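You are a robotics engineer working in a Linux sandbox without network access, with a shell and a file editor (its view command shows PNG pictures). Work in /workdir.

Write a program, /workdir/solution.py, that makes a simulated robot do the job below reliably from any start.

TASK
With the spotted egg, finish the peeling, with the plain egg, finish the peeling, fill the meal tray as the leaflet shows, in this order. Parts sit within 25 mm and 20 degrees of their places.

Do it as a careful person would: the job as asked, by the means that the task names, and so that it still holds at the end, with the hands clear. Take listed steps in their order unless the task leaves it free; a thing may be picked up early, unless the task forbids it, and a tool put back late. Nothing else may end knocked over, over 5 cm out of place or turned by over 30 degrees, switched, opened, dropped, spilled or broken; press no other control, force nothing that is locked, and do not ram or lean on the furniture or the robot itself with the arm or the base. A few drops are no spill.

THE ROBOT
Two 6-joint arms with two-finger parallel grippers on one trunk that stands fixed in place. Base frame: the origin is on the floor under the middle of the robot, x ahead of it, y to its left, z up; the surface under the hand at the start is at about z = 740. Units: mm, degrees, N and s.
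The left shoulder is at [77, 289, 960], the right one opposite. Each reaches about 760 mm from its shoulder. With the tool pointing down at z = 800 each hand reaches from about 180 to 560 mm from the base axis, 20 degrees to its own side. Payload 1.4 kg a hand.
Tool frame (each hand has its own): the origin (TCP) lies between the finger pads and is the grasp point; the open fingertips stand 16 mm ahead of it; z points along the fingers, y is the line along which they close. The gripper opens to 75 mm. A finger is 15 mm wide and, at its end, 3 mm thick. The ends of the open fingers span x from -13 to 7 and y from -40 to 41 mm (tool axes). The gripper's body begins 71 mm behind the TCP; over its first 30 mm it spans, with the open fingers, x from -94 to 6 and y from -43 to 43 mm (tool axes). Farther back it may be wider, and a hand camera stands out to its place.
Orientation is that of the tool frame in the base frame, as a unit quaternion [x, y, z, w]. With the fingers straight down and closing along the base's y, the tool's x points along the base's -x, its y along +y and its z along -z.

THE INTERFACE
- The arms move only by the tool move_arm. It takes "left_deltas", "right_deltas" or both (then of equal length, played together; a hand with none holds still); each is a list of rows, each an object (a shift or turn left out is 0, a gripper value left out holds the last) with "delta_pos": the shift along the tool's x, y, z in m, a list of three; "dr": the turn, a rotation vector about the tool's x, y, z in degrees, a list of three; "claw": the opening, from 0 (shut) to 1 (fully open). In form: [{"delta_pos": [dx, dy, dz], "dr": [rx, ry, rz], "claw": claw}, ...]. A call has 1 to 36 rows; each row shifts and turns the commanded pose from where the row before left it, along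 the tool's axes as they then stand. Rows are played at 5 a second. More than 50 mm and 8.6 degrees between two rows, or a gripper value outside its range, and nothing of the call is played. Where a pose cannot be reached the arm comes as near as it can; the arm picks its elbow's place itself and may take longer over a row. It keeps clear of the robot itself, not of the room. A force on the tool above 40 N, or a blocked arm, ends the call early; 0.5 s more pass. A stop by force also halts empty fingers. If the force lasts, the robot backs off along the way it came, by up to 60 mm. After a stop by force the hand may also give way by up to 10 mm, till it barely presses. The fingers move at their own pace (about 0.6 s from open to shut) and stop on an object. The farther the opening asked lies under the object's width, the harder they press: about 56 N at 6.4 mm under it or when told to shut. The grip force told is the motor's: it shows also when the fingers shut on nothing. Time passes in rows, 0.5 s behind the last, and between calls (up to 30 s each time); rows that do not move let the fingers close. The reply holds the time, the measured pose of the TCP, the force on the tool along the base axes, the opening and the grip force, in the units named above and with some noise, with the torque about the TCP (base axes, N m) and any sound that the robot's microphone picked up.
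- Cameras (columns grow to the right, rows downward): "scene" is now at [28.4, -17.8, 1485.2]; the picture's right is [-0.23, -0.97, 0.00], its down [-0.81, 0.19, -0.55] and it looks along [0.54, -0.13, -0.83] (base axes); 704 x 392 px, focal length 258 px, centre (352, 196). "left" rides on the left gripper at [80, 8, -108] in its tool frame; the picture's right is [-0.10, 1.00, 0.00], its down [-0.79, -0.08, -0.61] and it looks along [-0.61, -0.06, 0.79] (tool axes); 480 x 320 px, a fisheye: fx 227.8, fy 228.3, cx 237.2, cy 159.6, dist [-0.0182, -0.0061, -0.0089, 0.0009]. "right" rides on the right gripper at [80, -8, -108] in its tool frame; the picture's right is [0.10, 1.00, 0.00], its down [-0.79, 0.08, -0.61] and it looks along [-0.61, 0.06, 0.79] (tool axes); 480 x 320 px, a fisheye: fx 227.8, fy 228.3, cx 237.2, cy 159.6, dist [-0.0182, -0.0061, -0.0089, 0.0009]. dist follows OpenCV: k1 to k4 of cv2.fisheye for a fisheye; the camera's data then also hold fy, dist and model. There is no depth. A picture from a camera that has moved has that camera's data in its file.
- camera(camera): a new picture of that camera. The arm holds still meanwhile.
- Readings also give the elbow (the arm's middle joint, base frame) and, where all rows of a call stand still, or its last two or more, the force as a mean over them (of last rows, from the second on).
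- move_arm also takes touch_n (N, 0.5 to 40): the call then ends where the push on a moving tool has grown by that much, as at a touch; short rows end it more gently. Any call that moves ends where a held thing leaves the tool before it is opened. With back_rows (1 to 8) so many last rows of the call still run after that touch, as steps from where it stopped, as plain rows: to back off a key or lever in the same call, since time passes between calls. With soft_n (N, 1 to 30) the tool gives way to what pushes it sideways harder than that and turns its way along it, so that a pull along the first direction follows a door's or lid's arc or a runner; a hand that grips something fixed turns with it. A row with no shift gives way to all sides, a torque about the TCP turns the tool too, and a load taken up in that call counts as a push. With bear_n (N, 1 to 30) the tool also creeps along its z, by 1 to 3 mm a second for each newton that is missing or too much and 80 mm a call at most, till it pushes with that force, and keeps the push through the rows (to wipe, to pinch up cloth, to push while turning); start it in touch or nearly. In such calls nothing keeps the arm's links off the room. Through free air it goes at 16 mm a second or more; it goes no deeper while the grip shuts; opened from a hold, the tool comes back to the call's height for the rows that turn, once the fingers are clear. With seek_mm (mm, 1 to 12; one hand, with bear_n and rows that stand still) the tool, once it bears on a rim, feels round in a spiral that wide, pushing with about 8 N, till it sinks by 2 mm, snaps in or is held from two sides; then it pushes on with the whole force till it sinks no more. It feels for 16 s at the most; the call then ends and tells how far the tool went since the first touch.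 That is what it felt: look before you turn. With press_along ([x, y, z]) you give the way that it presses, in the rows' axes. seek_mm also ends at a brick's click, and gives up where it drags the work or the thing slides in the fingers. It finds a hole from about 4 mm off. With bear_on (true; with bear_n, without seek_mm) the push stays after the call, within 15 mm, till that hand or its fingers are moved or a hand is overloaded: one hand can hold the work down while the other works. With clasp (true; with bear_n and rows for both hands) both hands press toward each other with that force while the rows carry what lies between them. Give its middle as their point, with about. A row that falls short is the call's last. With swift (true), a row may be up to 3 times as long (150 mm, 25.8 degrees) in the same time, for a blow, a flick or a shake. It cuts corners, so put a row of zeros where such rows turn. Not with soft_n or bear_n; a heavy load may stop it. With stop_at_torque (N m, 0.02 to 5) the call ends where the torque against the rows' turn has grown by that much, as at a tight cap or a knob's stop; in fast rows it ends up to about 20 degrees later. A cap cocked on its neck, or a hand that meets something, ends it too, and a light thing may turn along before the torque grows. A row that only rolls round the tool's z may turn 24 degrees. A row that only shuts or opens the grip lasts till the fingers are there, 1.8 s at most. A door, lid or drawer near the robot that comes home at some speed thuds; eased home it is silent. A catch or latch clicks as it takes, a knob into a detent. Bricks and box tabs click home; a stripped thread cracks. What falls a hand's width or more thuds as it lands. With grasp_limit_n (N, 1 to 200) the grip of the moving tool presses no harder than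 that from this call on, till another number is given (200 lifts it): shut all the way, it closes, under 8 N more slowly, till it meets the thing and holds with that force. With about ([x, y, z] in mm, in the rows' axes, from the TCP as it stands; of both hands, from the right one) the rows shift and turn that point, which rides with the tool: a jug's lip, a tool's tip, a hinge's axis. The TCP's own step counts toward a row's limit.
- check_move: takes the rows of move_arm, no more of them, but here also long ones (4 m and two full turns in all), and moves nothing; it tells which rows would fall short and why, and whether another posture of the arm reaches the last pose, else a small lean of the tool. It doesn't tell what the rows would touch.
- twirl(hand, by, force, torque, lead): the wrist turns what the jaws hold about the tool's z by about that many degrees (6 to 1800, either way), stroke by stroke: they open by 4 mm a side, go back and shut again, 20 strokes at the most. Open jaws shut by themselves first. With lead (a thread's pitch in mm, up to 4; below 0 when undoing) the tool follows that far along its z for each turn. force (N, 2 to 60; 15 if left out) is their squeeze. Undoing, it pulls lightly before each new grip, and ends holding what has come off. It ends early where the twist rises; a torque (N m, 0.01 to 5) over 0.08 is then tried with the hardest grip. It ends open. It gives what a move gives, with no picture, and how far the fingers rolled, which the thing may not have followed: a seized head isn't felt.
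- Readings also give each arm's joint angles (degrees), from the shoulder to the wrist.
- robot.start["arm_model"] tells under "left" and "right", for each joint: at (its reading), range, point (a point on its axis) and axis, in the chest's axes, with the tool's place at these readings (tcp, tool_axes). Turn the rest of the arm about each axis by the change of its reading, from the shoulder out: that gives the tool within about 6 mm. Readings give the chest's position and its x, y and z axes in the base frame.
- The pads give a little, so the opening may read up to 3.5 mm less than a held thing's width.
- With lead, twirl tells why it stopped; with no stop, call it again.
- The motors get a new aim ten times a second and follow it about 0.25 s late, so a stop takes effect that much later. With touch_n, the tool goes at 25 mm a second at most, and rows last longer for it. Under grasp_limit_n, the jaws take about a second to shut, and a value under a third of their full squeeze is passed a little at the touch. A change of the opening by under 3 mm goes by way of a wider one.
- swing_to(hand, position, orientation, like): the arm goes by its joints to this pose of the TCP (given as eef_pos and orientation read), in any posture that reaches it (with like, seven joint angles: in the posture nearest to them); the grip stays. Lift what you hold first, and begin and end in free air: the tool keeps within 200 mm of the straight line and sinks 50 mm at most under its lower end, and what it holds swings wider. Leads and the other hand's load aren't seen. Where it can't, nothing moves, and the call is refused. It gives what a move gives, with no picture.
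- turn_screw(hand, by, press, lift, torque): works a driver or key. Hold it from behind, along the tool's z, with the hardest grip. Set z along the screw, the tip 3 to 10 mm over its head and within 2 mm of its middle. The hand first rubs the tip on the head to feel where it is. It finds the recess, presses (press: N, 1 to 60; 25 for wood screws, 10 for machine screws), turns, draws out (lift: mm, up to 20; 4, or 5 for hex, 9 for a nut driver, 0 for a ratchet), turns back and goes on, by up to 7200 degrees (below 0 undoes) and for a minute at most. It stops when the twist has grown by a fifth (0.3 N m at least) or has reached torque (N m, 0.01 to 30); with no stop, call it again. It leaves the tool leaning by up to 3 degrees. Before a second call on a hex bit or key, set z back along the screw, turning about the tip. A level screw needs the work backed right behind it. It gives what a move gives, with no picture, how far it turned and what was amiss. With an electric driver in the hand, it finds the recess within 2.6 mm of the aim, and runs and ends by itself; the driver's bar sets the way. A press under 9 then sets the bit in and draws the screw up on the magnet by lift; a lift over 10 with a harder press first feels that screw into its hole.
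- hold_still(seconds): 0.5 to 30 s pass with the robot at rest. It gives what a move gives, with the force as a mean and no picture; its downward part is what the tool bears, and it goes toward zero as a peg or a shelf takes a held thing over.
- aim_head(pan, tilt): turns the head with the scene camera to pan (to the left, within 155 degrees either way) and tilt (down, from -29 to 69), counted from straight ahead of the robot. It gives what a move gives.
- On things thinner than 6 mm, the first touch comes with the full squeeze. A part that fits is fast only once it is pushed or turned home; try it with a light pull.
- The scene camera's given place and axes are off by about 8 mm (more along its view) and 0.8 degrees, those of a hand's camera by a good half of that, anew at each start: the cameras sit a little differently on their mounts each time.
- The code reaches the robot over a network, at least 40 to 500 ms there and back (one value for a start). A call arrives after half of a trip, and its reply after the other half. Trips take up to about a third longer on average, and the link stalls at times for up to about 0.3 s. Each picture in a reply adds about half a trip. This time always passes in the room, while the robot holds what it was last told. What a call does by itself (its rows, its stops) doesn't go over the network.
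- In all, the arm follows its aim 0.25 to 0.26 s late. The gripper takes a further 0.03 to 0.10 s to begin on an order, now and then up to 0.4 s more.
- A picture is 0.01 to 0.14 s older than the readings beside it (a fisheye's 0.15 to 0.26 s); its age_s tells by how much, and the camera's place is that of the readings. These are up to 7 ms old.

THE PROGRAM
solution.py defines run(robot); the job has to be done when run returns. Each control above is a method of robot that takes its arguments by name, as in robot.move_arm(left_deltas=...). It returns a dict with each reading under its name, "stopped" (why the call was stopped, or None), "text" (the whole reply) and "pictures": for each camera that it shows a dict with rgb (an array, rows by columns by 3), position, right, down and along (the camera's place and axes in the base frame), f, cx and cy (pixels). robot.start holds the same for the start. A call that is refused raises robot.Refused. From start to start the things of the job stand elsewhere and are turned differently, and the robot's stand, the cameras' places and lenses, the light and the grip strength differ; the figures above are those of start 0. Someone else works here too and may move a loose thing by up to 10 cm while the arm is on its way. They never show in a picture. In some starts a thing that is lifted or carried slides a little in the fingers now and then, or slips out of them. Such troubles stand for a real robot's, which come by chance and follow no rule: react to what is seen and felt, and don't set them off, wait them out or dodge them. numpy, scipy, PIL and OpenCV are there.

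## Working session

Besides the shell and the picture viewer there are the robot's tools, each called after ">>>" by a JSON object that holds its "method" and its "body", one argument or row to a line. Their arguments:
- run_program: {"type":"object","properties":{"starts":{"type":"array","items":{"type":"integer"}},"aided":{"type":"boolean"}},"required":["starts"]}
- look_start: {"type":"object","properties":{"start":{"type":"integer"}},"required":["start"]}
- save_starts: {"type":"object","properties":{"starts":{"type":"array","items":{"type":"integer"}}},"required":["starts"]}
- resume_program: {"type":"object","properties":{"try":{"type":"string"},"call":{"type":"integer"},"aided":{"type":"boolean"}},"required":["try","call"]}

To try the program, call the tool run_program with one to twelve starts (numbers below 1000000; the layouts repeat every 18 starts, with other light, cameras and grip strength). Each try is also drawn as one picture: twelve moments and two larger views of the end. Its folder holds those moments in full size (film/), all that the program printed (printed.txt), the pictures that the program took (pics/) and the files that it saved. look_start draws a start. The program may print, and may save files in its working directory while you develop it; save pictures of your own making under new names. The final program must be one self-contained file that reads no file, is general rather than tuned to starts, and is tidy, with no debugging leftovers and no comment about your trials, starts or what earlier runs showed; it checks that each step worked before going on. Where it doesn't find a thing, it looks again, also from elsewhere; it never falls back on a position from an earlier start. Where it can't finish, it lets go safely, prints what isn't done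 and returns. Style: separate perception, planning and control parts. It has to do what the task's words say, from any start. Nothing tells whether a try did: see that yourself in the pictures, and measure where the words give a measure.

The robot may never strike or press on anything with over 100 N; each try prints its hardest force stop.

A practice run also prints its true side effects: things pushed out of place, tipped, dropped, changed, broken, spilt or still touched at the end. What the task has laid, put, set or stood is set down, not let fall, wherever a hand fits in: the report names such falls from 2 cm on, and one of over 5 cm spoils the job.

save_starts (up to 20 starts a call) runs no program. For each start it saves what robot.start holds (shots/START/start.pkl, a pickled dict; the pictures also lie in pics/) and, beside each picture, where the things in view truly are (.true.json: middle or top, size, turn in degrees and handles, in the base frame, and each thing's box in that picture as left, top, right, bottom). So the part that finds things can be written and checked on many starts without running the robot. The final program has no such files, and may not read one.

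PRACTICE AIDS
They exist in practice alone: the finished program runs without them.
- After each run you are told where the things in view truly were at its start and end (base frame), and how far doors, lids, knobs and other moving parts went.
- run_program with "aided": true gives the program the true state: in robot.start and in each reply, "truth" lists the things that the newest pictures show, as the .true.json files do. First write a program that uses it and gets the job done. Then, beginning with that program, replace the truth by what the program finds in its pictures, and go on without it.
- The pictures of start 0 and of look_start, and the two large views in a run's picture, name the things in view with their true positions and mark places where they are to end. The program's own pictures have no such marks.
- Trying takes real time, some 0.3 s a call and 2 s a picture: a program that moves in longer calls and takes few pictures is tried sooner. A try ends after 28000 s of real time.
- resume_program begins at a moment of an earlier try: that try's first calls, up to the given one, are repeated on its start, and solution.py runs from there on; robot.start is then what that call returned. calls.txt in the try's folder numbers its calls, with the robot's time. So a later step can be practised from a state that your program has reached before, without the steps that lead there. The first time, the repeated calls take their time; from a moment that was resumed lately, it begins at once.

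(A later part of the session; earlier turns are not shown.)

```bash
cd /workdir; sed -n 1,400p src/b_perception.py
```

```text
# ======================================================================
# Perception
# ======================================================================

TABLE_TINT = np.array([-0.20, 0.21])    # log(red / green), log(blue / green) where steel is neutral
WORK_AREA = np.array([[200.0, -680.0], [920.0, 520.0]])
SEARCH_REACH = 130.0                    # how far from its last place a hand's camera looks for a thing
FOOD_REACHES = (12, 7, 4, 2.5, 2)       # how many pixels away a fit looks for edges, round by round
VESSEL_REACHES = (20, *FOOD_REACHES)


def camera_pose(picture):
    u, _, vt = np.linalg.svd(np.array([picture['right'], picture['down'], picture['along']], float).T)
    T = shift(picture['position'])
    T[:3, :3] = u @ vt
    return T


def sample(image, pixels):
    """Values of an image at pixel places; zero outside it."""
    return map_coordinates(np.asarray(image, np.float32), [pixels[..., 1], pixels[..., 0]], order=1, cval=0)


class View:
    """One picture with its camera's model and its colours."""

    def __init__(self, picture, pose, tint=TABLE_TINT):
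        self.rgb = np.asarray(picture['rgb'])[..., :3]
        self.pose = pose
        self.focal = np.array([picture['f'], picture.get('fy', picture['f'])], float)
        self.centre = np.array([picture['cx'], picture['cy']], float)
        self.fisheye = np.array(picture['dist'], float) if picture.get('model') == 'fisheye' else None
        smooth = cv2.GaussianBlur(self.rgb.astype(np.float32), (0, 0), 0.6)
        self.brightness = smooth.max(-1)
        self.log_brightness = np.log(self.brightness + 6)
        logs = np.log(smooth + 6)
        self.log_red = logs[..., 0]
        ratios = logs[..., [0, 2]] - logs[..., [1]]
        self.tint = self._table_tint(ratios, tint)
        self.red, self.blue = np.moveaxis(ratios - self.tint + TABLE_TINT, -1, 0)
        black = (self.brightness < 12) | ((self.brightness < 50) & (np.hypot(self.red, self.blue) < 0.14))
        self.seen = cv2.dilate(black.astype(np.uint8), np.ones((3, 3))) == 0

    def _table_tint(self, ratios, fallback):
        """The table's colour in this picture, which gives the white balance."""
        rows, columns = (grid.astype(int) for grid in combinations(*(np.arange(0, n, 4) for n in ratios.shape[:2])))
        pixels = np.c_[columns, rows]
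        ground = self.on_plane(pixels, TABLE_Z)[:, :2]
        usable = ((ground > WORK_AREA[0]) & (ground < WORK_AREA[1])).all(1) & (self.brightness[rows, columns] > 40)
        colours = ratios[rows, columns][usable]
        blueness = colours[:, 1] - colours[:, 0]
        blueness[colours[:, 1] < -0.04] = 0
        if np.sum(blueness > 0.18) < 120:
            return fallback
        return np.median(colours[blueness > np.percentile(blueness[blueness > 0.18], 80) - 0.06], 0)

    def moved(self, change):
        """The same picture with its camera's pose changed."""
        other = copy(self)
        other.pose = change @ self.pose
        return other

    def _distort(self, angle):
        return 1 + np.polyval(np.r_[self.fisheye[::-1], 0], angle ** 2)

    def project(self, points):
        local = (points - at(self.pose)) @ self.pose[:3, :3]
        if self.fisheye is None:
            return local[..., :2] / np.maximum(local[..., 2:], 1e-3) * self.focal + self.centre
        angle = np.minimum(np.arctan2(norm(local[..., :2]), local[..., 2]), 1.5)
        return unit(local[..., :2]) * (angle * self._distort(angle))[..., None] * self.focal + self.centre

    def rays(self, pixels):
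        plane = (pixels - self.centre) / self.focal
        if self.fisheye is None:
            local = unit(np.concatenate([plane, np.ones_like(plane[..., :1])], -1))
        else:
            angle = norm(plane)
            for _ in range(6):
                angle = norm(plane) / self._distort(angle)
            local = np.concatenate([unit(plane) * np.sin(angle)[..., None], np.cos(angle)[..., None]], -1)
        return local @ self.pose[:3, :3].T

    def along_to_plane(self, directions, z):
        return at(self.pose) + directions * (z - at(self.pose)[2]) / np.minimum(directions[..., 2:], -1e-3)

    def on_plane(self, pixels, z):
        return self.along_to_plane(self.rays(pixels), z)

    def hide(self, points, margin=2):
        """Mark what lies behind a convex body as not seen."""
        mask = np.zeros(self.seen.shape, np.uint8)
        cv2.fillPoly(mask, [np.round(self.project(silhouette(self, points)[0])).astype(np.int32)], 1)
        self.seen = self.seen & (cv2.dilate(mask, np.ones((2 * margin + 1,) * 2)) == 0)

    @cached_property
    def orange(self):
        """Egg shell, tempeh and tangerine, with spots and glints filled in."""
        orange = (ramp(self.red - self.blue, 0.2, 0.55) * ramp(self.red, 0.02, 0.16)
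                  * ramp(self.red + self.blue, 0.5, 0.3))
        return cv2.morphologyEx(orange, cv2.MORPH_CLOSE, np.ones((3, 3))) if self.fisheye is not None else orange

    @cached_property
    def pale(self):
        """Egg white, the inside of loose shell, steel and paper."""
        return ramp(self.red, -0.3, -0.08) * ramp(self.blue, 0.14, 0.06) * (1 - self.orange)

    def colour_of(self, kind):
        """How well each pixel's colour suits a kind, from 0 to 1."""
        red, blue = self.red, self.blue
        if kind is TRAY:
            return ramp(np.hypot(red, blue), 0.27, 0.05)
        if kind is PLATTER:
            return ramp(np.hypot(red - 0.07, blue + 0.13), 0.27, 0.05)
        if kind is DISH:
            return ramp(red + blue, -0.05, -0.45) * ramp(red - blue, 0.2, 0.05)
        if kind is ROLL:
            return ramp(red + blue, -0.08, -0.5) * ramp(red, 0.14, 0.02) * ramp(red - blue, -0.05, 0.15)
        if kind is TUB:
            return ramp(red + blue, 0.08, 0.7)
        if kind is EGG:
            return self.orange + 0.5 * self.pale
        return self.orange


# ---------------------------------------------------------------- outlines

def silhouette(view, points, spacing=3.0):
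    """Evenly spaced points on the silhouette of a convex body, and its direction there."""
    offsets = points - at(view.pose)
    ahead = unit(unit(offsets).mean(0))
    across = unit(np.cross(ahead, np.eye(3)[np.argmin(abs(ahead))]))
    flat = np.c_[offsets @ across, offsets @ np.cross(ahead, across)] / np.maximum(offsets @ ahead, 1.0)[:, None]
    hull = cv2.convexHull((flat * 1000).astype(np.float32), returnPoints=False)[:, 0]
    return along_loop(points[hull], spacing)


def along_loop(corners, spacing):
    loop = np.vstack([corners, corners[:1]])
    run = np.r_[0, np.cumsum(norm(np.diff(loop, axis=0)))]
    stations = np.linspace(0, run[-1], max(24, int(run[-1] / spacing)), endpoint=False)

    def point(where):
        return np.stack([np.interp(where % run[-1], run, column) for column in loop.T], -1)

    return point(stations), unit(point(stations + 1.5) - point(stations - 1.5))


def image_normals(view, points, directions, inside):
    """Pixels of points on an edge, and the unit normals there that lead away from `inside`."""
    pixels = view.project(points)
    tangents = unit(view.project(points + directions) - pixels)
    normals = np.c_[tangents[:, 1], -tangents[:, 0]]
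    away = pixels - view.project(points + 2 * unit(inside - points))
    return pixels, normals * np.where(dot(normals, away) < 0, -1, 1)[:, None]


def find_steps(image, seen, pixels, normals, reach, least, either_way=False):
    """Along each normal, the place where the image falls most steeply; and which places count."""
    offsets = np.arange(-reach - 2.5, reach + 2.6, 0.5)
    line = pixels[:, None] + normals[:, None] * offsets[:, None]
    kernel = np.array([1, 2, 2, 2, 0, -2, -2, -2, -1]) / 7
    window = np.lib.stride_tricks.sliding_window_view
    fall = window(sample(image, line), len(kernel), axis=1) @ kernel
    fall = abs(fall) if either_way else fall
    fall[~window(sample(seen, line) > 0.99, len(kernel), axis=1).all(-1)] = np.nan
    offsets = offsets[4:-4]
    peak = np.nan_to_num(fall * (1 - 0.3 * (offsets / reach) ** 2)).argmax(1).clip(1, len(offsets) - 2)
    before, top, after = (fall[np.arange(len(pixels)), peak + k] for k in (-1, 0, 1))
    found = (top > least) & (top > 0.95 * before) & (top > 0.95 * after)
    fine = np.nan_to_num(0.25 * (before - after) / np.minimum(before - 2 * top + after, -1e-6)).clip(-0.5, 0.5)
    return pixels + normals * (offsets[peak] + fine)[:, None], found


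def tray_seams():
    """Points, directions and middles of the edges of the tray's compartments (its own frame)."""
    _, _, corner, hollows = HOLLOWS[TRAY]
    loops = [rounded_rectangle(length, width, corner, TRAY.half[2]) + [x, y, 0] for x, y, length, width in hollows]
    seams = [(*along_loop(loop, 8.0), loop.mean(0)) for loop in loops]
    return np.concatenate([np.broadcast_arrays(*seam) for seam in seams], 1)


TRAY_SEAMS = tray_seams()


def seams_in_view(view, pose):
    """Points on the tray's seams, their pixels and the normals there."""
    points, directions, middles = TRAY_SEAMS
    points = transform(pose, points)
    return points, *image_normals(view, points, transform(attitude(pose), directions), transform(pose, middles))


def in_sight(view, pixels, normals):
    return np.minimum(sample(view.seen, pixels - 3 * normals), sample(view.seen, pixels + 3 * normals)) > 0.99


def outline_of(view, kind, pose):
    """Points whose silhouette has a thing's colour. The tub has that on its label and, from the side, on its wall."""
    if kind is TUB:
        to_camera = unit(transform(inverse(pose), at(view.pose)[None]))
        wall = transform(pose, 19 * unit(to_camera * [1, 1, 0]) - 5 * Z)
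        if to_camera[0, 2] < 0.65 and sample(view.seen, view.project(wall))[0] > 0.5:
            return transform(pose, TUB_FROM_SIDE)
    return transform(pose, kind.outline)


def outline_edges(view, kind, pose, reach):
    """Points on a thing's outline, the picture's edges near them, the normals there,
    which edges were found, and how surely each should show: an egg's white and the tub's lid are faint."""
    body = outline_of(view, kind, pose)
    points, directions = silhouette(view, body, max(2.5, kind.size[0] / 55))
    pixels, normals = image_normals(view, points, directions, body.mean(0))
    visible = in_sight(view, pixels, normals)
    local = transform(inverse(pose), points)
    if kind is EGG:
        faint = is_bare(local)
        edges, found = find_steps(view.orange, view.seen, pixels, normals, reach, 0.3)
        white_edges, white_found = find_steps(view.log_red, view.seen, pixels, normals, min(reach, 5), 0.12)
        edges[faint], found[faint] = white_edges[faint], white_found[faint]
    else:
        faint = (local[:, 2] > 3.5) & (kind is TUB and local[:, 2].min() < 0)
        edges, found = find_steps(view.colour_of(kind), view.seen, pixels, normals, reach, 0.15)
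    return points, edges, normals, found, visible * np.where(faint & ~found, 0.3, 1)


def inner_edges(view, kind, pose, reach):
    """Like outline_edges, for the edges within the outline: the tray's seams and the edge of an egg's shell."""
    if kind is TRAY and reach <= 4:
        points, pixels, normals = seams_in_view(view, pose)
        edges, found = find_steps(view.log_brightness, view.seen, pixels, normals, reach, 0.06, True)
        yield points[found], edges[found], normals[found]
    if kind is EGG:
        corners = SHELL_EDGE * [0.7, 1]
        run = np.r_[0, np.cumsum(norm(np.diff(corners, axis=0)))]
        around, from_tip = (np.interp(np.arange(0, run[-1], 4), run, column) for column in SHELL_EDGE.T)
        points, outward = on_egg(around, from_tip)
        points, outward = transform(pose, points), transform(attitude(pose), outward)
        directions = unit(np.gradient(points, axis=0))
        pixels, normals = image_normals(view, points, directions, points + np.cross(outward, directions))
        edges, found = find_steps(view.orange, view.seen, pixels, normals, reach, 0.3, True)
        found &= dot(outward, unit(at(view.pose) - points)) > 0.35
        yield points[found], edges[found], normals[found]


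@dataclass
class Fit:
    pose: np.ndarray
    agreeing: float     # share of the visible outline that lies on an edge
    visible: float      # share of the outline that is visible


def fit_outline(view, kind, guess, spread, reaches, scale=1.0):
    """Move a guessed pose until the kind's outline lies on the picture's edges.
    `spread` holds the likely errors of the guess: three shifts and three turns."""
    sized = guess * [scale, scale, scale, 1]
    step = np.zeros(6)
    firmness = np.diag(1 / np.square(spread, dtype=float))
    for reach in reaches:
        pose = nudged(sized, step)
        points, edges, normals, found, visible = outline_edges(view, kind, pose, reach)
        parts = [(points[found], edges[found], normals[found]), *inner_edges(view, kind, pose, reach)]
        points, edges, normals = (np.vstack(column) for column in zip(*parts))
        local = transform(inverse(pose), points)
        softness = max(0.6, reach / 4)
        for _ in range(5):
            trials = nudged(sized, step + np.vstack([np.zeros(6), 0.05 * np.eye(6)]))
            misses = dot(view.project(transform(trials, local)) - edges, normals)
            slopes = (misses[1:] - misses[0]) / 0.05
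            weighted = slopes * min(0.4, 12 / (len(points) + 1)) / (softness ** 2 + misses[0] ** 2)
            step = step - np.linalg.solve(weighted @ slopes.T + firmness, weighted @ misses[0] + firmness @ step)
    agreeing = np.sum(abs(misses[0, :found.sum()]) < 1 + view.focal[0] / norm(at(guess) - at(view.pose)))
    return Fit(nudged(guess, step), min(1.0, agreeing / max(visible.sum(), 1)), visible.mean())


def seam_strength(view, pose, offsets=np.zeros((1, 3))):
    """How sharply the picture changes across the tray's seams, for each offset from a pose."""
    points, _, normals = seams_in_view(view, pose)
    sides = view.project(points + offsets[:, None]) + np.array([1.2, -1.2])[:, None, None, None] * normals
    steps, seen = abs(np.subtract(*sample(view.log_brightness, sides))), sample(view.seen, sides).min(0)
    return dot(steps.clip(max=0.2), seen) / (seen.sum(-1) + 10)


def fit_tray(view, guess, spread):
    """Fit of the tray by its outline and its seams. A part of the outline leaves it free
    to slide, so fits also start from the places nearby where the seams show best."""
    offsets = ground_grid(np.zeros(3), 16, 1.6).reshape(-1, 3)
    strength, fits = seam_strength(view, guess, offsets), [fit_outline(view, TRAY, guess, spread, VESSEL_REACHES)]
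    for _ in range(3):
        best = offsets[strength.argmax()]
        fits.append(fit_outline(view, TRAY, shift(best) @ guess, spread, (4, 4, 2.5, 2)))
        strength[norm(offsets - best) < 6] = 0
    fit = max(fits, key=lambda fit: seam_strength(view, fit.pose)[0] * (1 + fit.agreeing))
    return Fit(fit.pose, (fit.agreeing + ramp(seam_strength(view, fit.pose)[0], 0.06, 0.15)) / 2,
               (fit.visible + sample(view.seen, seams_in_view(view, fit.pose)[1]).mean()) / 2)


# ---------------------------------------------------------------- searching

def footprint(view, body, grid):
    """Mask of the grid points that a convex body covers in the picture."""
    cell = grid[1, 0, 0] - grid[0, 0, 0]
    shadow = (view.along_to_plane(unit(body - at(view.pose)), grid[0, 0, 2]) - grid[0, 0])[:, 1::-1] / cell
    mask = np.zeros(grid.shape[:2], np.uint8)
    cv2.fillConvexPoly(mask, cv2.convexHull(np.round(shadow.clip(-999, 999) * 16).astype(np.int32)), 1, shift=4)
    return mask


def correlate(image, template):
    return cv2.filter2D(image.astype(np.float32), -1, template.astype(np.float32), borderType=cv2.BORDER_CONSTANT)


def behind_leaflet(view, leaflet, points):
    """Which points the leaflet, with its printed foods, hides from the camera."""
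    face = inverse(leaflet @ turn(Y, LEAFLET_LEAN))
    points, camera = transform(face, points), at(face @ view.pose)
    share = camera[0] / np.minimum(camera[0] - points[..., :1], -1e-6)
    crossing = camera + share * (points - camera)
    return (points[..., 0] > 0) & (abs(crossing[..., 1]) < LEAFLET_WIDTH / 2 + 10) & (crossing[..., 2] < LEAFLET_LENGTH + 10)


def search(view, kind, middle, reach, leaflet=None, most=4):
    """Level poses within `reach` of `middle` whose silhouette has the kind's colour, best first."""
    cell = (5.0 if kind in HOLLOWS else 2.5) * (1 if view.fisheye is not None else 1.3)
    radius = 1.25 * np.hypot(*kind.half[:2]) + 18
    grid = ground_grid(middle, np.add(reach, radius), cell)
    pixels = view.project(grid)
    seen = sample(view.seen, pixels)
    if leaflet is not None:
        seen *= ~behind_leaflet(view, leaflet, grid)
    colour = sample(view.colour_of(kind), pixels) * seen
    patch = ground_grid(middle, radius, cell)
    yaws = np.arange(0, min(kind.period, 180), {ROLL: 10, TEMPEH: 15, EGG: 30}.get(kind, 6)) if kind.period else [0]
    scores = []
    for yaw in yaws:
        inside = footprint(view, outline_of(view, kind, level(middle, yaw)), patch)
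        ring = cv2.dilate(inside, np.ones((7, 7))) - cv2.dilate(inside, np.ones((3, 3)))
        scores.append(correlate(2 * colour - seen, inside / inside.sum())
                      - 0.7 * correlate(ramp(colour, 0.5, 1), ring / ring.sum()))
    best = np.where((abs(grid - middle)[..., :2] <= reach).all(-1), np.max(scores, 0), -1)
    hits = []
    while len(hits) < most and best.max() > 0.05:
        spot = np.unravel_index(best.argmax(), best.shape)
        pose = level(grid[spot], yaws[np.argmax([score[spot] for score in scores])])
        hits.append((float(best[spot]), pose))
        best[(abs(transform(inverse(pose), grid)) < 1.3 * kind.half).all(-1)] = -1
    return hits


def tray_direction(view, pose):
    """The empty tray's pose or the same turned half round, whichever leaves the floors free of edges."""
    steepness = np.hypot(*np.gradient(view.log_brightness))
    floors = ground_grid(np.zeros(3), TRAY.half[:2], 4.0).reshape(-1, 3)
    floors = floors[hollow_distance(TRAY, floors + 100 * Z) < -16]

    def roughness(candidate):
        pixels = view.project(transform(candidate, floors))
        return dot(sample(steepness, pixels), sample(view.seen, pixels)) / (sample(view.seen, pixels).sum() + 1)

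    return min((pose, pose @ turn(Z, 180)), key=roughness)


def leaflet_points(across, up):
    """Points on the leaflet's face (its own frame) from shares of its half width and its length."""
    lean = np.radians(LEAFLET_LEAN)
    up = np.asarray(up) * LEAFLET_LENGTH
    return np.c_[up * np.sin(lean), np.asarray(across) * LEAFLET_WIDTH / 2, up * np.cos(lean)]


def find_leaflet(view):
    """Pose of the leaflet: a pale board with the blue table before it and beside its foot."""
    face = leaflet_points(*combinations(np.linspace(-0.96, 0.96, 9), [0.03, 0.15, 0.4, 0.9]))
    around = np.vstack([leaflet_points(np.linspace(-1, 1, 16), np.zeros(16)) - 14 * X,
                        leaflet_points(*combinations([-1.05, 1.05], [0.02, 0.06, 0.1, 0.15, 0.2]))])
    blue = cv2.GaussianBlur(ramp(view.blue - view.red, 0.12, 0.3), (0, 0), 1)
    paper = cv2.GaussianBlur(view.pale * ramp(view.brightness / np.percentile(view.brightness, 97), 0.4, 0.9), (0, 0), 1)
    best, span, count = np.array([780.0, -80.0, 0.0]), np.array([180.0, 450.0, 30.0]), (19, 31, 11)
    for _ in range(3):
        x, y, yaw = combinations(*(np.linspace(b - s, b + s, n) for b, s, n in zip(best, span, count)))
        poses = level(np.c_[x, y, np.full(len(x), TABLE_Z)], yaw)
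        score = (sample(paper - blue, view.project(transform(poses, face))).mean(1)
                 + sample(blue, view.project(transform(poses, around))).mean(1))
        best, span, count = np.c_[x, y, yaw][score.argmax()], 3 * span / count, (9, 9, 9)
    return poses[score.argmax()] if score.max() > 0.9 else None


# ---------------------------------------------------------------- eggs and their shell

EGG_POINTS, EGG_NORMALS = on_egg(np.arange(240) * 137.508, np.degrees(np.arccos(np.linspace(-1, 1, 242)[1:-1])))
EGG_BARE = is_bare(EGG_POINTS)
EGG_AREAS = norm(EGG_POINTS / EGG.half ** 2) * EGG.half[1] * 4 / len(EGG_POINTS)


def egg_pixels(view, poses):
    """Pixels of an egg's surface points, and how squarely each faces the camera."""
    points = transform(poses, EGG_POINTS)
    return view.project(points), dot(transform(attitude(poses), EGG_NORMALS), unit(at(view.pose) - points)).clip(0)


def egg_matches(view, poses, offsets):
```

```bash
cd /workdir; sed -n 400,770p src/b_perception.py
```

```text
def egg_matches(view, poses, offsets):
    """How well an egg's brown and white match the picture, for each pose and each offset in pixels.
    Brown counts most, since loose shell and steel look like the white."""
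    evidence = np.stack([2 * view.orange - 1, 1.4 * view.pale - 1 + 0.3 * view.orange]) * view.seen
    margin = 1 + np.abs(offsets).max()
    evidence = np.pad(evidence, ((0, 0), (2 * margin,) * 2, (2 * margin,) * 2)).astype(np.float32)
    _, height, width = evidence.shape
    pixels, facing = egg_pixels(view, poses)
    pixels = (np.round(pixels).astype(int) + 2 * margin).clip(margin, [width - margin, height - margin])
    cells = (EGG_BARE * height + pixels[..., 1]) * width + pixels[..., 0]
    weights = (facing * EGG_AREAS).astype(np.float32)
    return np.stack([dot(evidence.take(cells + down * width + right), weights) for right, down in offsets], -1)


def fit_egg(view, egg, position, height_doubt):
    """Fit of an egg that lies near a position. The nearer that is to its last pose,
    the more it is held to its last attitude."""
    expected = egg.pose
    trust = ramp(norm(position - at(expected)), 45, 15)
    yaw, roll = combinations(yaw_of(expected) + np.arange(-180, 180, 15), np.arange(0, 360, 20))
    poses = shift(position) @ turn(Z, yaw) @ turn(X, roll)
    pixel_size = norm(position - at(view.pose)) / view.focal[0]
    offsets = np.round(np.stack(combinations(*[np.arange(-12, 12.1, 3)] * 2), -1) / pixel_size).astype(int)
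    matches = egg_matches(view, poses, offsets)

    def likely(poses):
        alike = np.sum(poses[..., :3, :3] * expected[:3, :3], -2)
        return (0.01 + trust * 0.1) * alike[..., 0] + (0.01 + trust * 0.03) * alike[..., 2]

    scores, fits = matches.max(1), []
    for weight in (1, 1, 0, 0):
        best = np.argmax(scores + weight * likely(poses))
        middle = view.on_plane(view.project(position) + offsets[matches[best].argmax()], position[2])
        frame = level(middle, yaw[best])
        fit = fit_outline(view.moved(inverse(frame)), EGG, turn(X, roll[best]),
                          (5, 5, height_doubt, 12, 5, 12), (5, 3, 2), egg.scale)
        fits.append(replace(fit, pose=frame @ fit.pose))
        scores[(abs(wrap(yaw - yaw[best])) < 25) & (abs(wrap(roll - roll[best])) < 45)] = -9
    return max(fits, key=lambda fit: egg_match(view, fit.pose) + 0.4 * fit.agreeing + likely(fit.pose))


def egg_match(view, pose):
    return egg_matches(view, pose, [(0, 0)])[0]


def spottiness(view, pose):
    """Share of an egg's brown that is dark spots; NaN if too little of it shows."""
    size = int(4.5 * view.focal[0] / norm(at(pose) - at(view.pose))) * 2 + 1
    disc = cv2.getStructuringElement(cv2.MORPH_ELLIPSE, (size, size))
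    dips = np.minimum(np.log(cv2.medianBlur(view.rgb[..., 0].copy(), size + 4) + 6.0) - view.log_red,
                      cv2.morphologyEx(view.log_red, cv2.MORPH_BLACKHAT, disc))
    pixels, facing = egg_pixels(view, pose @ turn(X, np.arange(-6, 7, 3)))
    brown = (facing * sample(view.seen, pixels) > 0.6) & ~EGG_BARE & (sample(view.orange, pixels) > 0.5)
    return np.mean(sample(dips, pixels)[brown] > 0.2) if brown.sum() > 60 else np.nan


def note_litter(view, table):
    """Update the map of loose shell wherever the picture shows the dish's floor."""
    view = copy(view)
    for egg in table.eggs:
        view.hide(transform(egg.pose, 1.12 * EGG.outline))
    points = transform(table.dish.pose, DISH_FLOOR)
    pixels = view.project(points)
    at_rim = view.along_to_plane(unit(points - at(view.pose)), TABLE_Z + DISH.size[2])
    visible = (sample(view.seen, pixels) > 0.99) & (hollow_distance(DISH, transform(inverse(table.dish.pose), at_rim)) < -5)
    shell = (visible * (sample(view.red > -0.25, pixels) > 0.9)).astype(np.uint8)
    table.litter = np.where(visible, cv2.morphologyEx(shell, cv2.MORPH_OPEN, np.ones((3, 3))), table.litter)


def raggedness(view, egg):
    """How far the outline of a held egg, seen against the bare table, strays from an ellipse."""
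    bare = (view.blue - view.red > 0.15).astype(np.uint8)
    clear = cv2.erode(view.seen.astype(np.uint8), np.ones((5, 5)))
    rows, columns = np.nonzero((cv2.dilate(bare, np.ones((3, 3))) - bare) * clear)
    edge = (np.c_[columns, rows] - view.project(at(egg.pose))) * norm(at(egg.pose) - at(view.pose)) / view.focal[0]
    x, y = edge[norm(edge) < 42].T
    terms = np.c_[x, y, x * x, y * y, x * y]
    return np.std(terms @ np.linalg.lstsq(terms, np.ones(len(x)), rcond=None)[0]) * EGG.half.mean() / 2


def litter_at(table, points, radius):
    """Area (mm²) of the loose shell within a radius of each point, seen from above."""
    disc = norm(ground_grid(np.zeros(3), radius, FLOOR_CELL)) <= radius
    cells = (transform(inverse(table.dish.pose), points) - DISH_FLOOR[0, 0]) / FLOOR_CELL
    return sample(correlate(table.litter, disc), cells[..., 1::-1]) * FLOOR_CELL ** 2


# ---------------------------------------------------------------- the hand in its own camera

# Corners of an open finger's silhouette near its tip (tool frame): apex, inner edge, outer edge.
FINGER_EDGES = np.array([[10.7, 36.25, 20.0], [-11.0, 37.0, 4.0], [5.0, 46.9, -11.1]])


def mount_error(view, tool):
    """The step (base axes) from the camera's given pose to its true one, judged by where the
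    open fingers appear; None if they can't be made out."""
    share = np.linspace(0.33, 1, 12)[:, None]
    lines = [(apex + share * (end - apex), np.tile(unit(end - apex), (12, 1)), apex + share * (other - apex))
             for apex, inner, outer in (transform(tool, FINGER_EDGES * [1, side, 1]) for side in (1, -1))
             for end, other in ((inner, outer), (outer, inner))]
    points, directions, inside = (np.vstack(column) for column in zip(*lines))
    normals = image_normals(view, points, directions, inside)[1]
    darkness = -np.log(view.brightness + 10)
    shifts = np.stack(combinations(*[np.arange(-15, 15.1, 1.5)] * 2, np.arange(-24, 24.1, 4)), -1)
    shifts = shifts @ view.pose[:3, :3].T
    pixels = view.project(points - shifts[:, None])
    contrast = sample(darkness, pixels - 1.5 * normals) - sample(darkness, pixels + 2 * normals)
    step = np.r_[shifts[contrast.clip(-0.3, 0.3).sum(1).argmax()], 0, 0, 0]

    def finger_pixels(trial):
        return view.project(transform(view.pose @ inverse(nudged(view.pose, trial)), points))

    for reach in (2.5, 1.5):
        edges, found = find_steps(-view.brightness, np.ones_like(darkness), finger_pixels(step), normals, reach, 4)
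        fit = least_squares(lambda trial: np.r_[dot(finger_pixels(trial) - edges, normals)[found], trial[3:] / 0.4],
                            step, loss='cauchy', f_scale=0.5)
        step = fit.x
    return step if np.sum(abs(fit.fun[:-3]) < 0.6) > 0.7 * len(points) else None


def hide_hand(view, tool, opening):
    """Mark what the hand's own fingers and body cover."""
    finger = np.array([[8, -0.8, 17], [8, 3, 17], [-8, -0.5, 12], [-70, 0, -36], [8, 0, -60], [8, 30, -52],
                       [8, 33, -62]]) + opening / 2 * Y
    for side in (1, -1):
        view.hide(transform(tool, finger * [1, side, 1]))
    view.hide(transform(tool, np.stack(combinations([-94, 9], [-46, 46], [-110, -57]), -1)))


# ---------------------------------------------------------------- keeping track of the table

def share_in_view(view, table, thing):
    view = without_rims(view, table, thing.kind, at(thing.pose))
    return sample(view.seen, view.project(silhouette(view, outline_of(view, thing.kind, thing.pose))[0])).mean()


def is_plausible(view, kind, fit, trust=0.0):
    """Whether a fit has the kind's outline and colour. With `trust`, from 0 to 1, less of the outline will do."""
    body = outline_of(view, kind, fit.pose)
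    middle = (body.min(0) + body.max(0)) / 2
    shrunk = middle + (body - middle) * (0.93 if kind in HOLLOWS else 0.6)
    pixels = view.project(silhouette(view, shrunk)[0])
    seen = sample(view.seen, pixels)
    coloured = dot(sample(view.colour_of(kind), pixels), seen) > (0.35 if kind is TUB else 0.5) * seen.sum()
    return (coloured and fit.visible > 0.3 and fit.agreeing > (0.5 if kind is EGG else 0.62) - 0.19 * trust
            and (kind is not EGG or egg_match(view, fit.pose) > 0.08))


def turned_like(pose, kind, earlier):
    """Of a level pose and the same turned half round, the one nearer to an earlier pose."""
    flip = earlier is not None and kind.period > 0 and dot(pose[:3, 0], earlier[:3, 0]) < 0
    return pose @ turn(Z, 180) if flip else pose


def fit_close_up(view, table, thing, guess, doubt):
    """Fit of a thing in a hand's picture, from a guess; `doubt` is that of the view's height and tilt."""
    kind = thing.kind
    if kind is EGG:
        return fit_egg(view, thing, table.at_rest(kind, at(guess)), doubt[0] + 1)
    guess = level(table.at_rest(kind, at(guess)), yaw_of(turned_like(guess, kind, thing.pose)))
    tilt = doubt[1] if kind in HOLLOWS else 0.1
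    spread = (15, 15, doubt[0], tilt, tilt, 8 if kind.period else 0.1)
    if kind is TRAY:
        return fit_tray(view, guess, spread)
    return fit_outline(view, kind, guess, spread, VESSEL_REACHES if kind in HOLLOWS else FOOD_REACHES)


def find_close_up(view, table, thing, doubt, reach):
    """Fit of a thing where it last was or, failing that, within reach of there; None if there is none."""
    kind = thing.kind

    def fits_from(guesses, doubt):
        for guess in guesses:
            clear = without_rims(view, table, kind, at(guess))
            fit = fit_close_up(clear, table, thing, guess, doubt)
            taken = any(other is not thing and other.pose is not None and kind not in HOLLOWS
                        and other.distance(at(fit.pose)[None])[0] < 0 for other in table.foods)
            trust = ramp(norm(at(fit.pose) - at(thing.pose)), 25, 12) * (kind not in HOLLOWS)
            if is_plausible(clear, kind, fit, trust) and not taken:
                yield fit

    def quality(fit):
        turned = abs(wrap(yaw_of(fit.pose) - yaw_of(thing.pose), kind.period or 1))
        strayed = norm(at(fit.pose) - at(thing.pose))
        return fit.agreeing + 0.5 * fit.visible - 0.15 * ramp(turned, 15, 80) - 0.15 * ramp(strayed, 15, 100)

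    fits = list(fits_from([thing.pose], doubt))
    if not (fits and fits[0].agreeing > (0.7 if kind is EGG else 0.8)):
        guesses = [pose for _, pose in search(view, kind, at(thing.pose), reach, table.leaflet, 1 if kind in HOLLOWS else 3)]
        if kind in HOLLOWS:
            guesses += [thing.pose] + [shift(at(pose)) @ attitude(thing.pose) for pose in guesses]
            doubt = np.multiply(doubt, 2)
        fits += fits_from(guesses, doubt)
    return max(fits, key=quality, default=None)


def levelling_step(table, thing, pose, tool):
    """The rise and the tilt of the tool that would show a thing, seen at `pose`, level and at rest."""
    position = table.at_rest(thing.kind, at(pose))
    level_pose = level(position, yaw_of(pose)) if thing.kind in HOLLOWS else shift(position) @ attitude(pose)
    return step_between(tool, level_pose @ inverse(pose) @ tool) * [0, 0, 1, 1, 1, 0]


def note_pose(table, thing, pose):
    """Note where a thing has been seen to rest; what lies in a vessel goes along with it."""
    before, inside, position = thing.pose, table.contents(thing), table.at_rest(thing.kind, at(pose))
    thing.pose = shift(position) @ attitude(pose) if thing.kind is EGG else level(position, yaw_of(pose))
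    for food in inside:
        food.pose = thing.pose @ inverse(before) @ food.pose


def steadied(view, egg, fit):
    """The pose of an egg's fit; if the egg lies as before, with its attitude averaged over the views of it.
    Steep views count the most."""
    unmoved = norm(at(fit.pose) - at(egg.pose)) < 14 and angle_between(fit.pose, egg.pose) < 35
    weight = fit.visible ** 2 * unit(at(view.pose) - at(fit.pose))[2] ** 6
    egg.certainty = weight + unmoved * min(egg.certainty, 1.0)
    return nudged(fit.pose, (1 - weight / egg.certainty) * step_between(attitude(fit.pose), attitude(egg.pose)))


def push_back_leaflet(table, food):
    """Correct the leaflet's rough pose where a food, seen from close up, would lie under its edge."""
    if table.leaflet is not None:
        local = transform(inverse(table.leaflet) @ food.pose, food.kind.outline)
        overlap = np.max(local[abs(local[:, 1]) < LEAFLET_WIDTH / 2 - 30, 0] + 8, initial=0)
        table.leaflet = table.leaflet @ shift(min(overlap, 25) * X)


def fit_held(view, thing, tool):
    """Pose of a thing between the fingers, where it may have slid or swung; None if it can't be made out."""
    view = view.moved(inverse(tool))
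    swing = 12 if thing.kind.period else 3
    fit = fit_outline(view, thing.kind, inverse(tool) @ thing.pose, (1.0, 0.7, 4, 3, swing, 4), FOOD_REACHES, thing.scale)
    return tool @ fit.pose if is_plausible(view, thing.kind, fit) else None


def hide_food(view, food):
    size = 2 * food.kind.half
    body = food.kind.outline if food.kind is not TUB else np.vstack(
        [rounded_rectangle(*size[:2], food.kind.corner, z) for z in (-size[2] / 2, size[2] / 2)])
    view.hide(transform(food.pose, body))


def gap_to(thing, position):
    """How far a position lies beside a thing, seen from above."""
    local = transform(inverse(levelled(thing.pose)), position[None])[0] * [1, 1, 0]
    return prism_distance(local, (*thing.kind.half[:2], 500), thing.kind.corner)


def without_neighbours(view, table, thing):
    """The view with the other foods round a thing marked as hidden."""
    view = copy(view)
    for other in table.foods:
        if other is not thing and other.pose is not None and norm(at(other.pose) - at(thing.pose)) < 2 * SEARCH_REACH:
            hide_food(view, other)
    return view


def without_rims(view, table, kind, position):
    """The view with what the tray and the platter cover before a food that lies in or behind them marked as hidden."""
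    view = copy(view)
    for vessel in (table.tray, table.platter):
        if kind in HOLLOWS or vessel.pose is None or gap_to(vessel, position) > 70:
            continue
        columns, rows = np.meshgrid(*(np.arange(0, n, 2) for n in view.seen.shape[::-1]))
        rim = view.on_plane(np.stack([columns, rows], -1), TABLE_Z + vessel.kind.size[2])
        before = dot(rim - position, unit((at(view.pose) - position) * [1, 1, 0])) > 12
        covered = before & (norm(rim - position) < 100)
        local = transform(inverse(vessel.pose), rim[covered])
        if vessel.covers(position):
            covered[covered] = hollow_distance(vessel.kind, local) > -1
        else:
            covered[covered] = prism_distance(local, vessel.kind.half, vessel.kind.corner) < 1
        view.seen = view.seen & (cv2.resize(covered.astype(np.uint8), view.seen.shape[::-1]) == 0)
    return view


def is_telling(thing, fit, tool):
    """Whether a fit that wasn't asked for is better than what is known: a vessel's must be
    sure, and a distant food's only tells that it has moved."""
    if thing.kind in HOLLOWS:
        return fit.agreeing > 0.78 and fit.visible > 0.35
    return gap_to(thing, at(tool)) < 80 or norm(at(fit.pose) - at(thing.pose)) > 18


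def inspect(view, table, tool, doubt, wanted=(), held=None):
    """Update the things near the hand from a picture of its camera, searching widely for the wanted ones.
    Returns the things shown and the error found in the tool's height and tilt."""
    def near(things, limit):
        close = [thing for thing in things if thing.pose is not None and thing is not held
                 and (thing in wanted or gap_to(thing, at(tool)) < limit)]
        return sorted(close, key=lambda thing: (thing not in wanted, gap_to(thing, at(tool))))

    shown, corrected, gauge = [], tool, None
    for thing in near(table.vessels, 110) + near(table.foods, 140):
        alone = without_neighbours(view, table, thing)
        if thing not in wanted and share_in_view(alone, table, thing) < (0.35 if thing.kind in HOLLOWS else 0.62):
            continue
        gauged = gauge is not None and gap_to(gauge, at(thing.pose)) < 45
        fit = find_close_up(alone, table, thing, (0.3, 0.3) if gauged else doubt, SEARCH_REACH if thing in wanted else 40)
        if fit is None or thing not in wanted and not is_telling(thing, fit, tool):
            continue
        if gauge is None or thing in wanted[:1] and not gauged:
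            change = nudged(corrected, levelling_step(table, thing, fit.pose, corrected)) @ inverse(corrected)
            view, fit.pose, corrected, gauge = view.moved(change), change @ fit.pose, change @ corrected, thing
        note_pose(table, thing, steadied(view, thing, fit) if thing.kind is EGG else fit.pose)
        if thing.kind not in HOLLOWS:
            push_back_leaflet(table, thing)
        shown.append(thing)
    if all(egg in shown and egg not in table.contents(table.tray) for egg in table.eggs):
        tell_eggs_apart(view, table)
    if table.dish in shown:
        note_litter(view, table)
    return shown, step_between(tool, corrected)


def tell_eggs_apart(view, table):
    """Give the eggs, both in view, each other's pose if the plain one has the more spots."""
    spotted, plain = table.eggs
    if spottiness(view, plain.pose) > spottiness(view, spotted.pose) + 0.025:
        spotted.pose, plain.pose = plain.pose, spotted.pose


def colour_misfit(view, kind, pose):
    """How far the colour at a pose lies from that of the kind, for the kinds that are all orange."""
    typical = {EGG: -0.48, TEMPEH: -0.63, TANGERINE: -0.9}
    pixels = view.project(transform(pose, 0.5 * kind.outline))
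    return abs(np.median(sample(view.blue, pixels)) - typical[kind]) if kind in typical else 0.0


def find_alike(view, table, things, ruled_out):
    """Rough poses for things of one colour anywhere on the table, as far as they can be seen."""
    middle, reach = WORK_AREA.mean(0), np.ptp(WORK_AREA, axis=0) / 2
    places, costs = [], {}
    for kind in dict.fromkeys(thing.kind for thing in things):
        for score, pose in search(view, kind, np.r_[middle, TABLE_Z + kind.half[2]], reach, table.leaflet, len(things) + 2):
            position = view.on_plane(view.project(at(pose)), table.at_rest(kind, at(pose))[2])
            fit = fit_outline(view, kind, shift(position) @ attitude(pose), (8, 8, 0.1, 0.1, 0.1, 8), (4, 2.5, 2))
            if score + fit.agreeing < 0.9 or any(norm(position - other) < 36 for other in ruled_out):
                continue
            place = next((k for k, other in enumerate(places) if norm(other - position) < 36), len(places))
            if place == len(places):
                places.append(position)
            costs[kind, place] = (colour_misfit(view, kind, fit.pose) - score - 0.5 * fit.agreeing, fit.pose)
    matrix = np.full((len(things), len(places) + len(things)), 0.5)
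    for row, thing in enumerate(things):
        expected = table.dish.pose if thing.pose is None and thing.kind is EGG else thing.pose
        for place, position in enumerate(places):
            strayed = 0.5 if expected is None else ramp(norm((position - at(expected))[:2]), 0, 200)
            matrix[row, place] = costs.get((thing.kind, place), [9])[0] + 0.8 * strayed
    return {things[row]: costs[things[row].kind, place][1]
            for row, place in zip(*linear_sum_assignment(matrix)) if place < len(places)}


def survey(view, table, wanted, ruled_out=()):
    """Find the wanted things in a wide view of the table, though not at the positions ruled out,
    and return those that it shows. A pose known from close up is kept unless the thing has clearly moved."""
    if table.leaflet is None:
        table.leaflet = find_leaflet(view)
    shown = []
    for group in ([table.dish], [table.tray], [table.platter], *([food for food in table.foods if food.kind in kinds]
                  for kinds in ((ROLL,), (TUB,), (EGG, TEMPEH, TANGERINE)))):
        poses = find_alike(view, table, group, ruled_out) if set(group) & set(wanted) else {}
        for thing in (thing for thing in poses if thing in wanted):
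            shown.append(thing)
            pose = tray_direction(view, poses[thing]) if thing.pose is None and thing.kind is TRAY else poses[thing]
            if thing.pose is None or norm((at(pose) - at(thing.pose))[:2]) > 35:
                note_pose(table, thing, turned_like(pose, thing.kind, thing.pose))
    return shown
```

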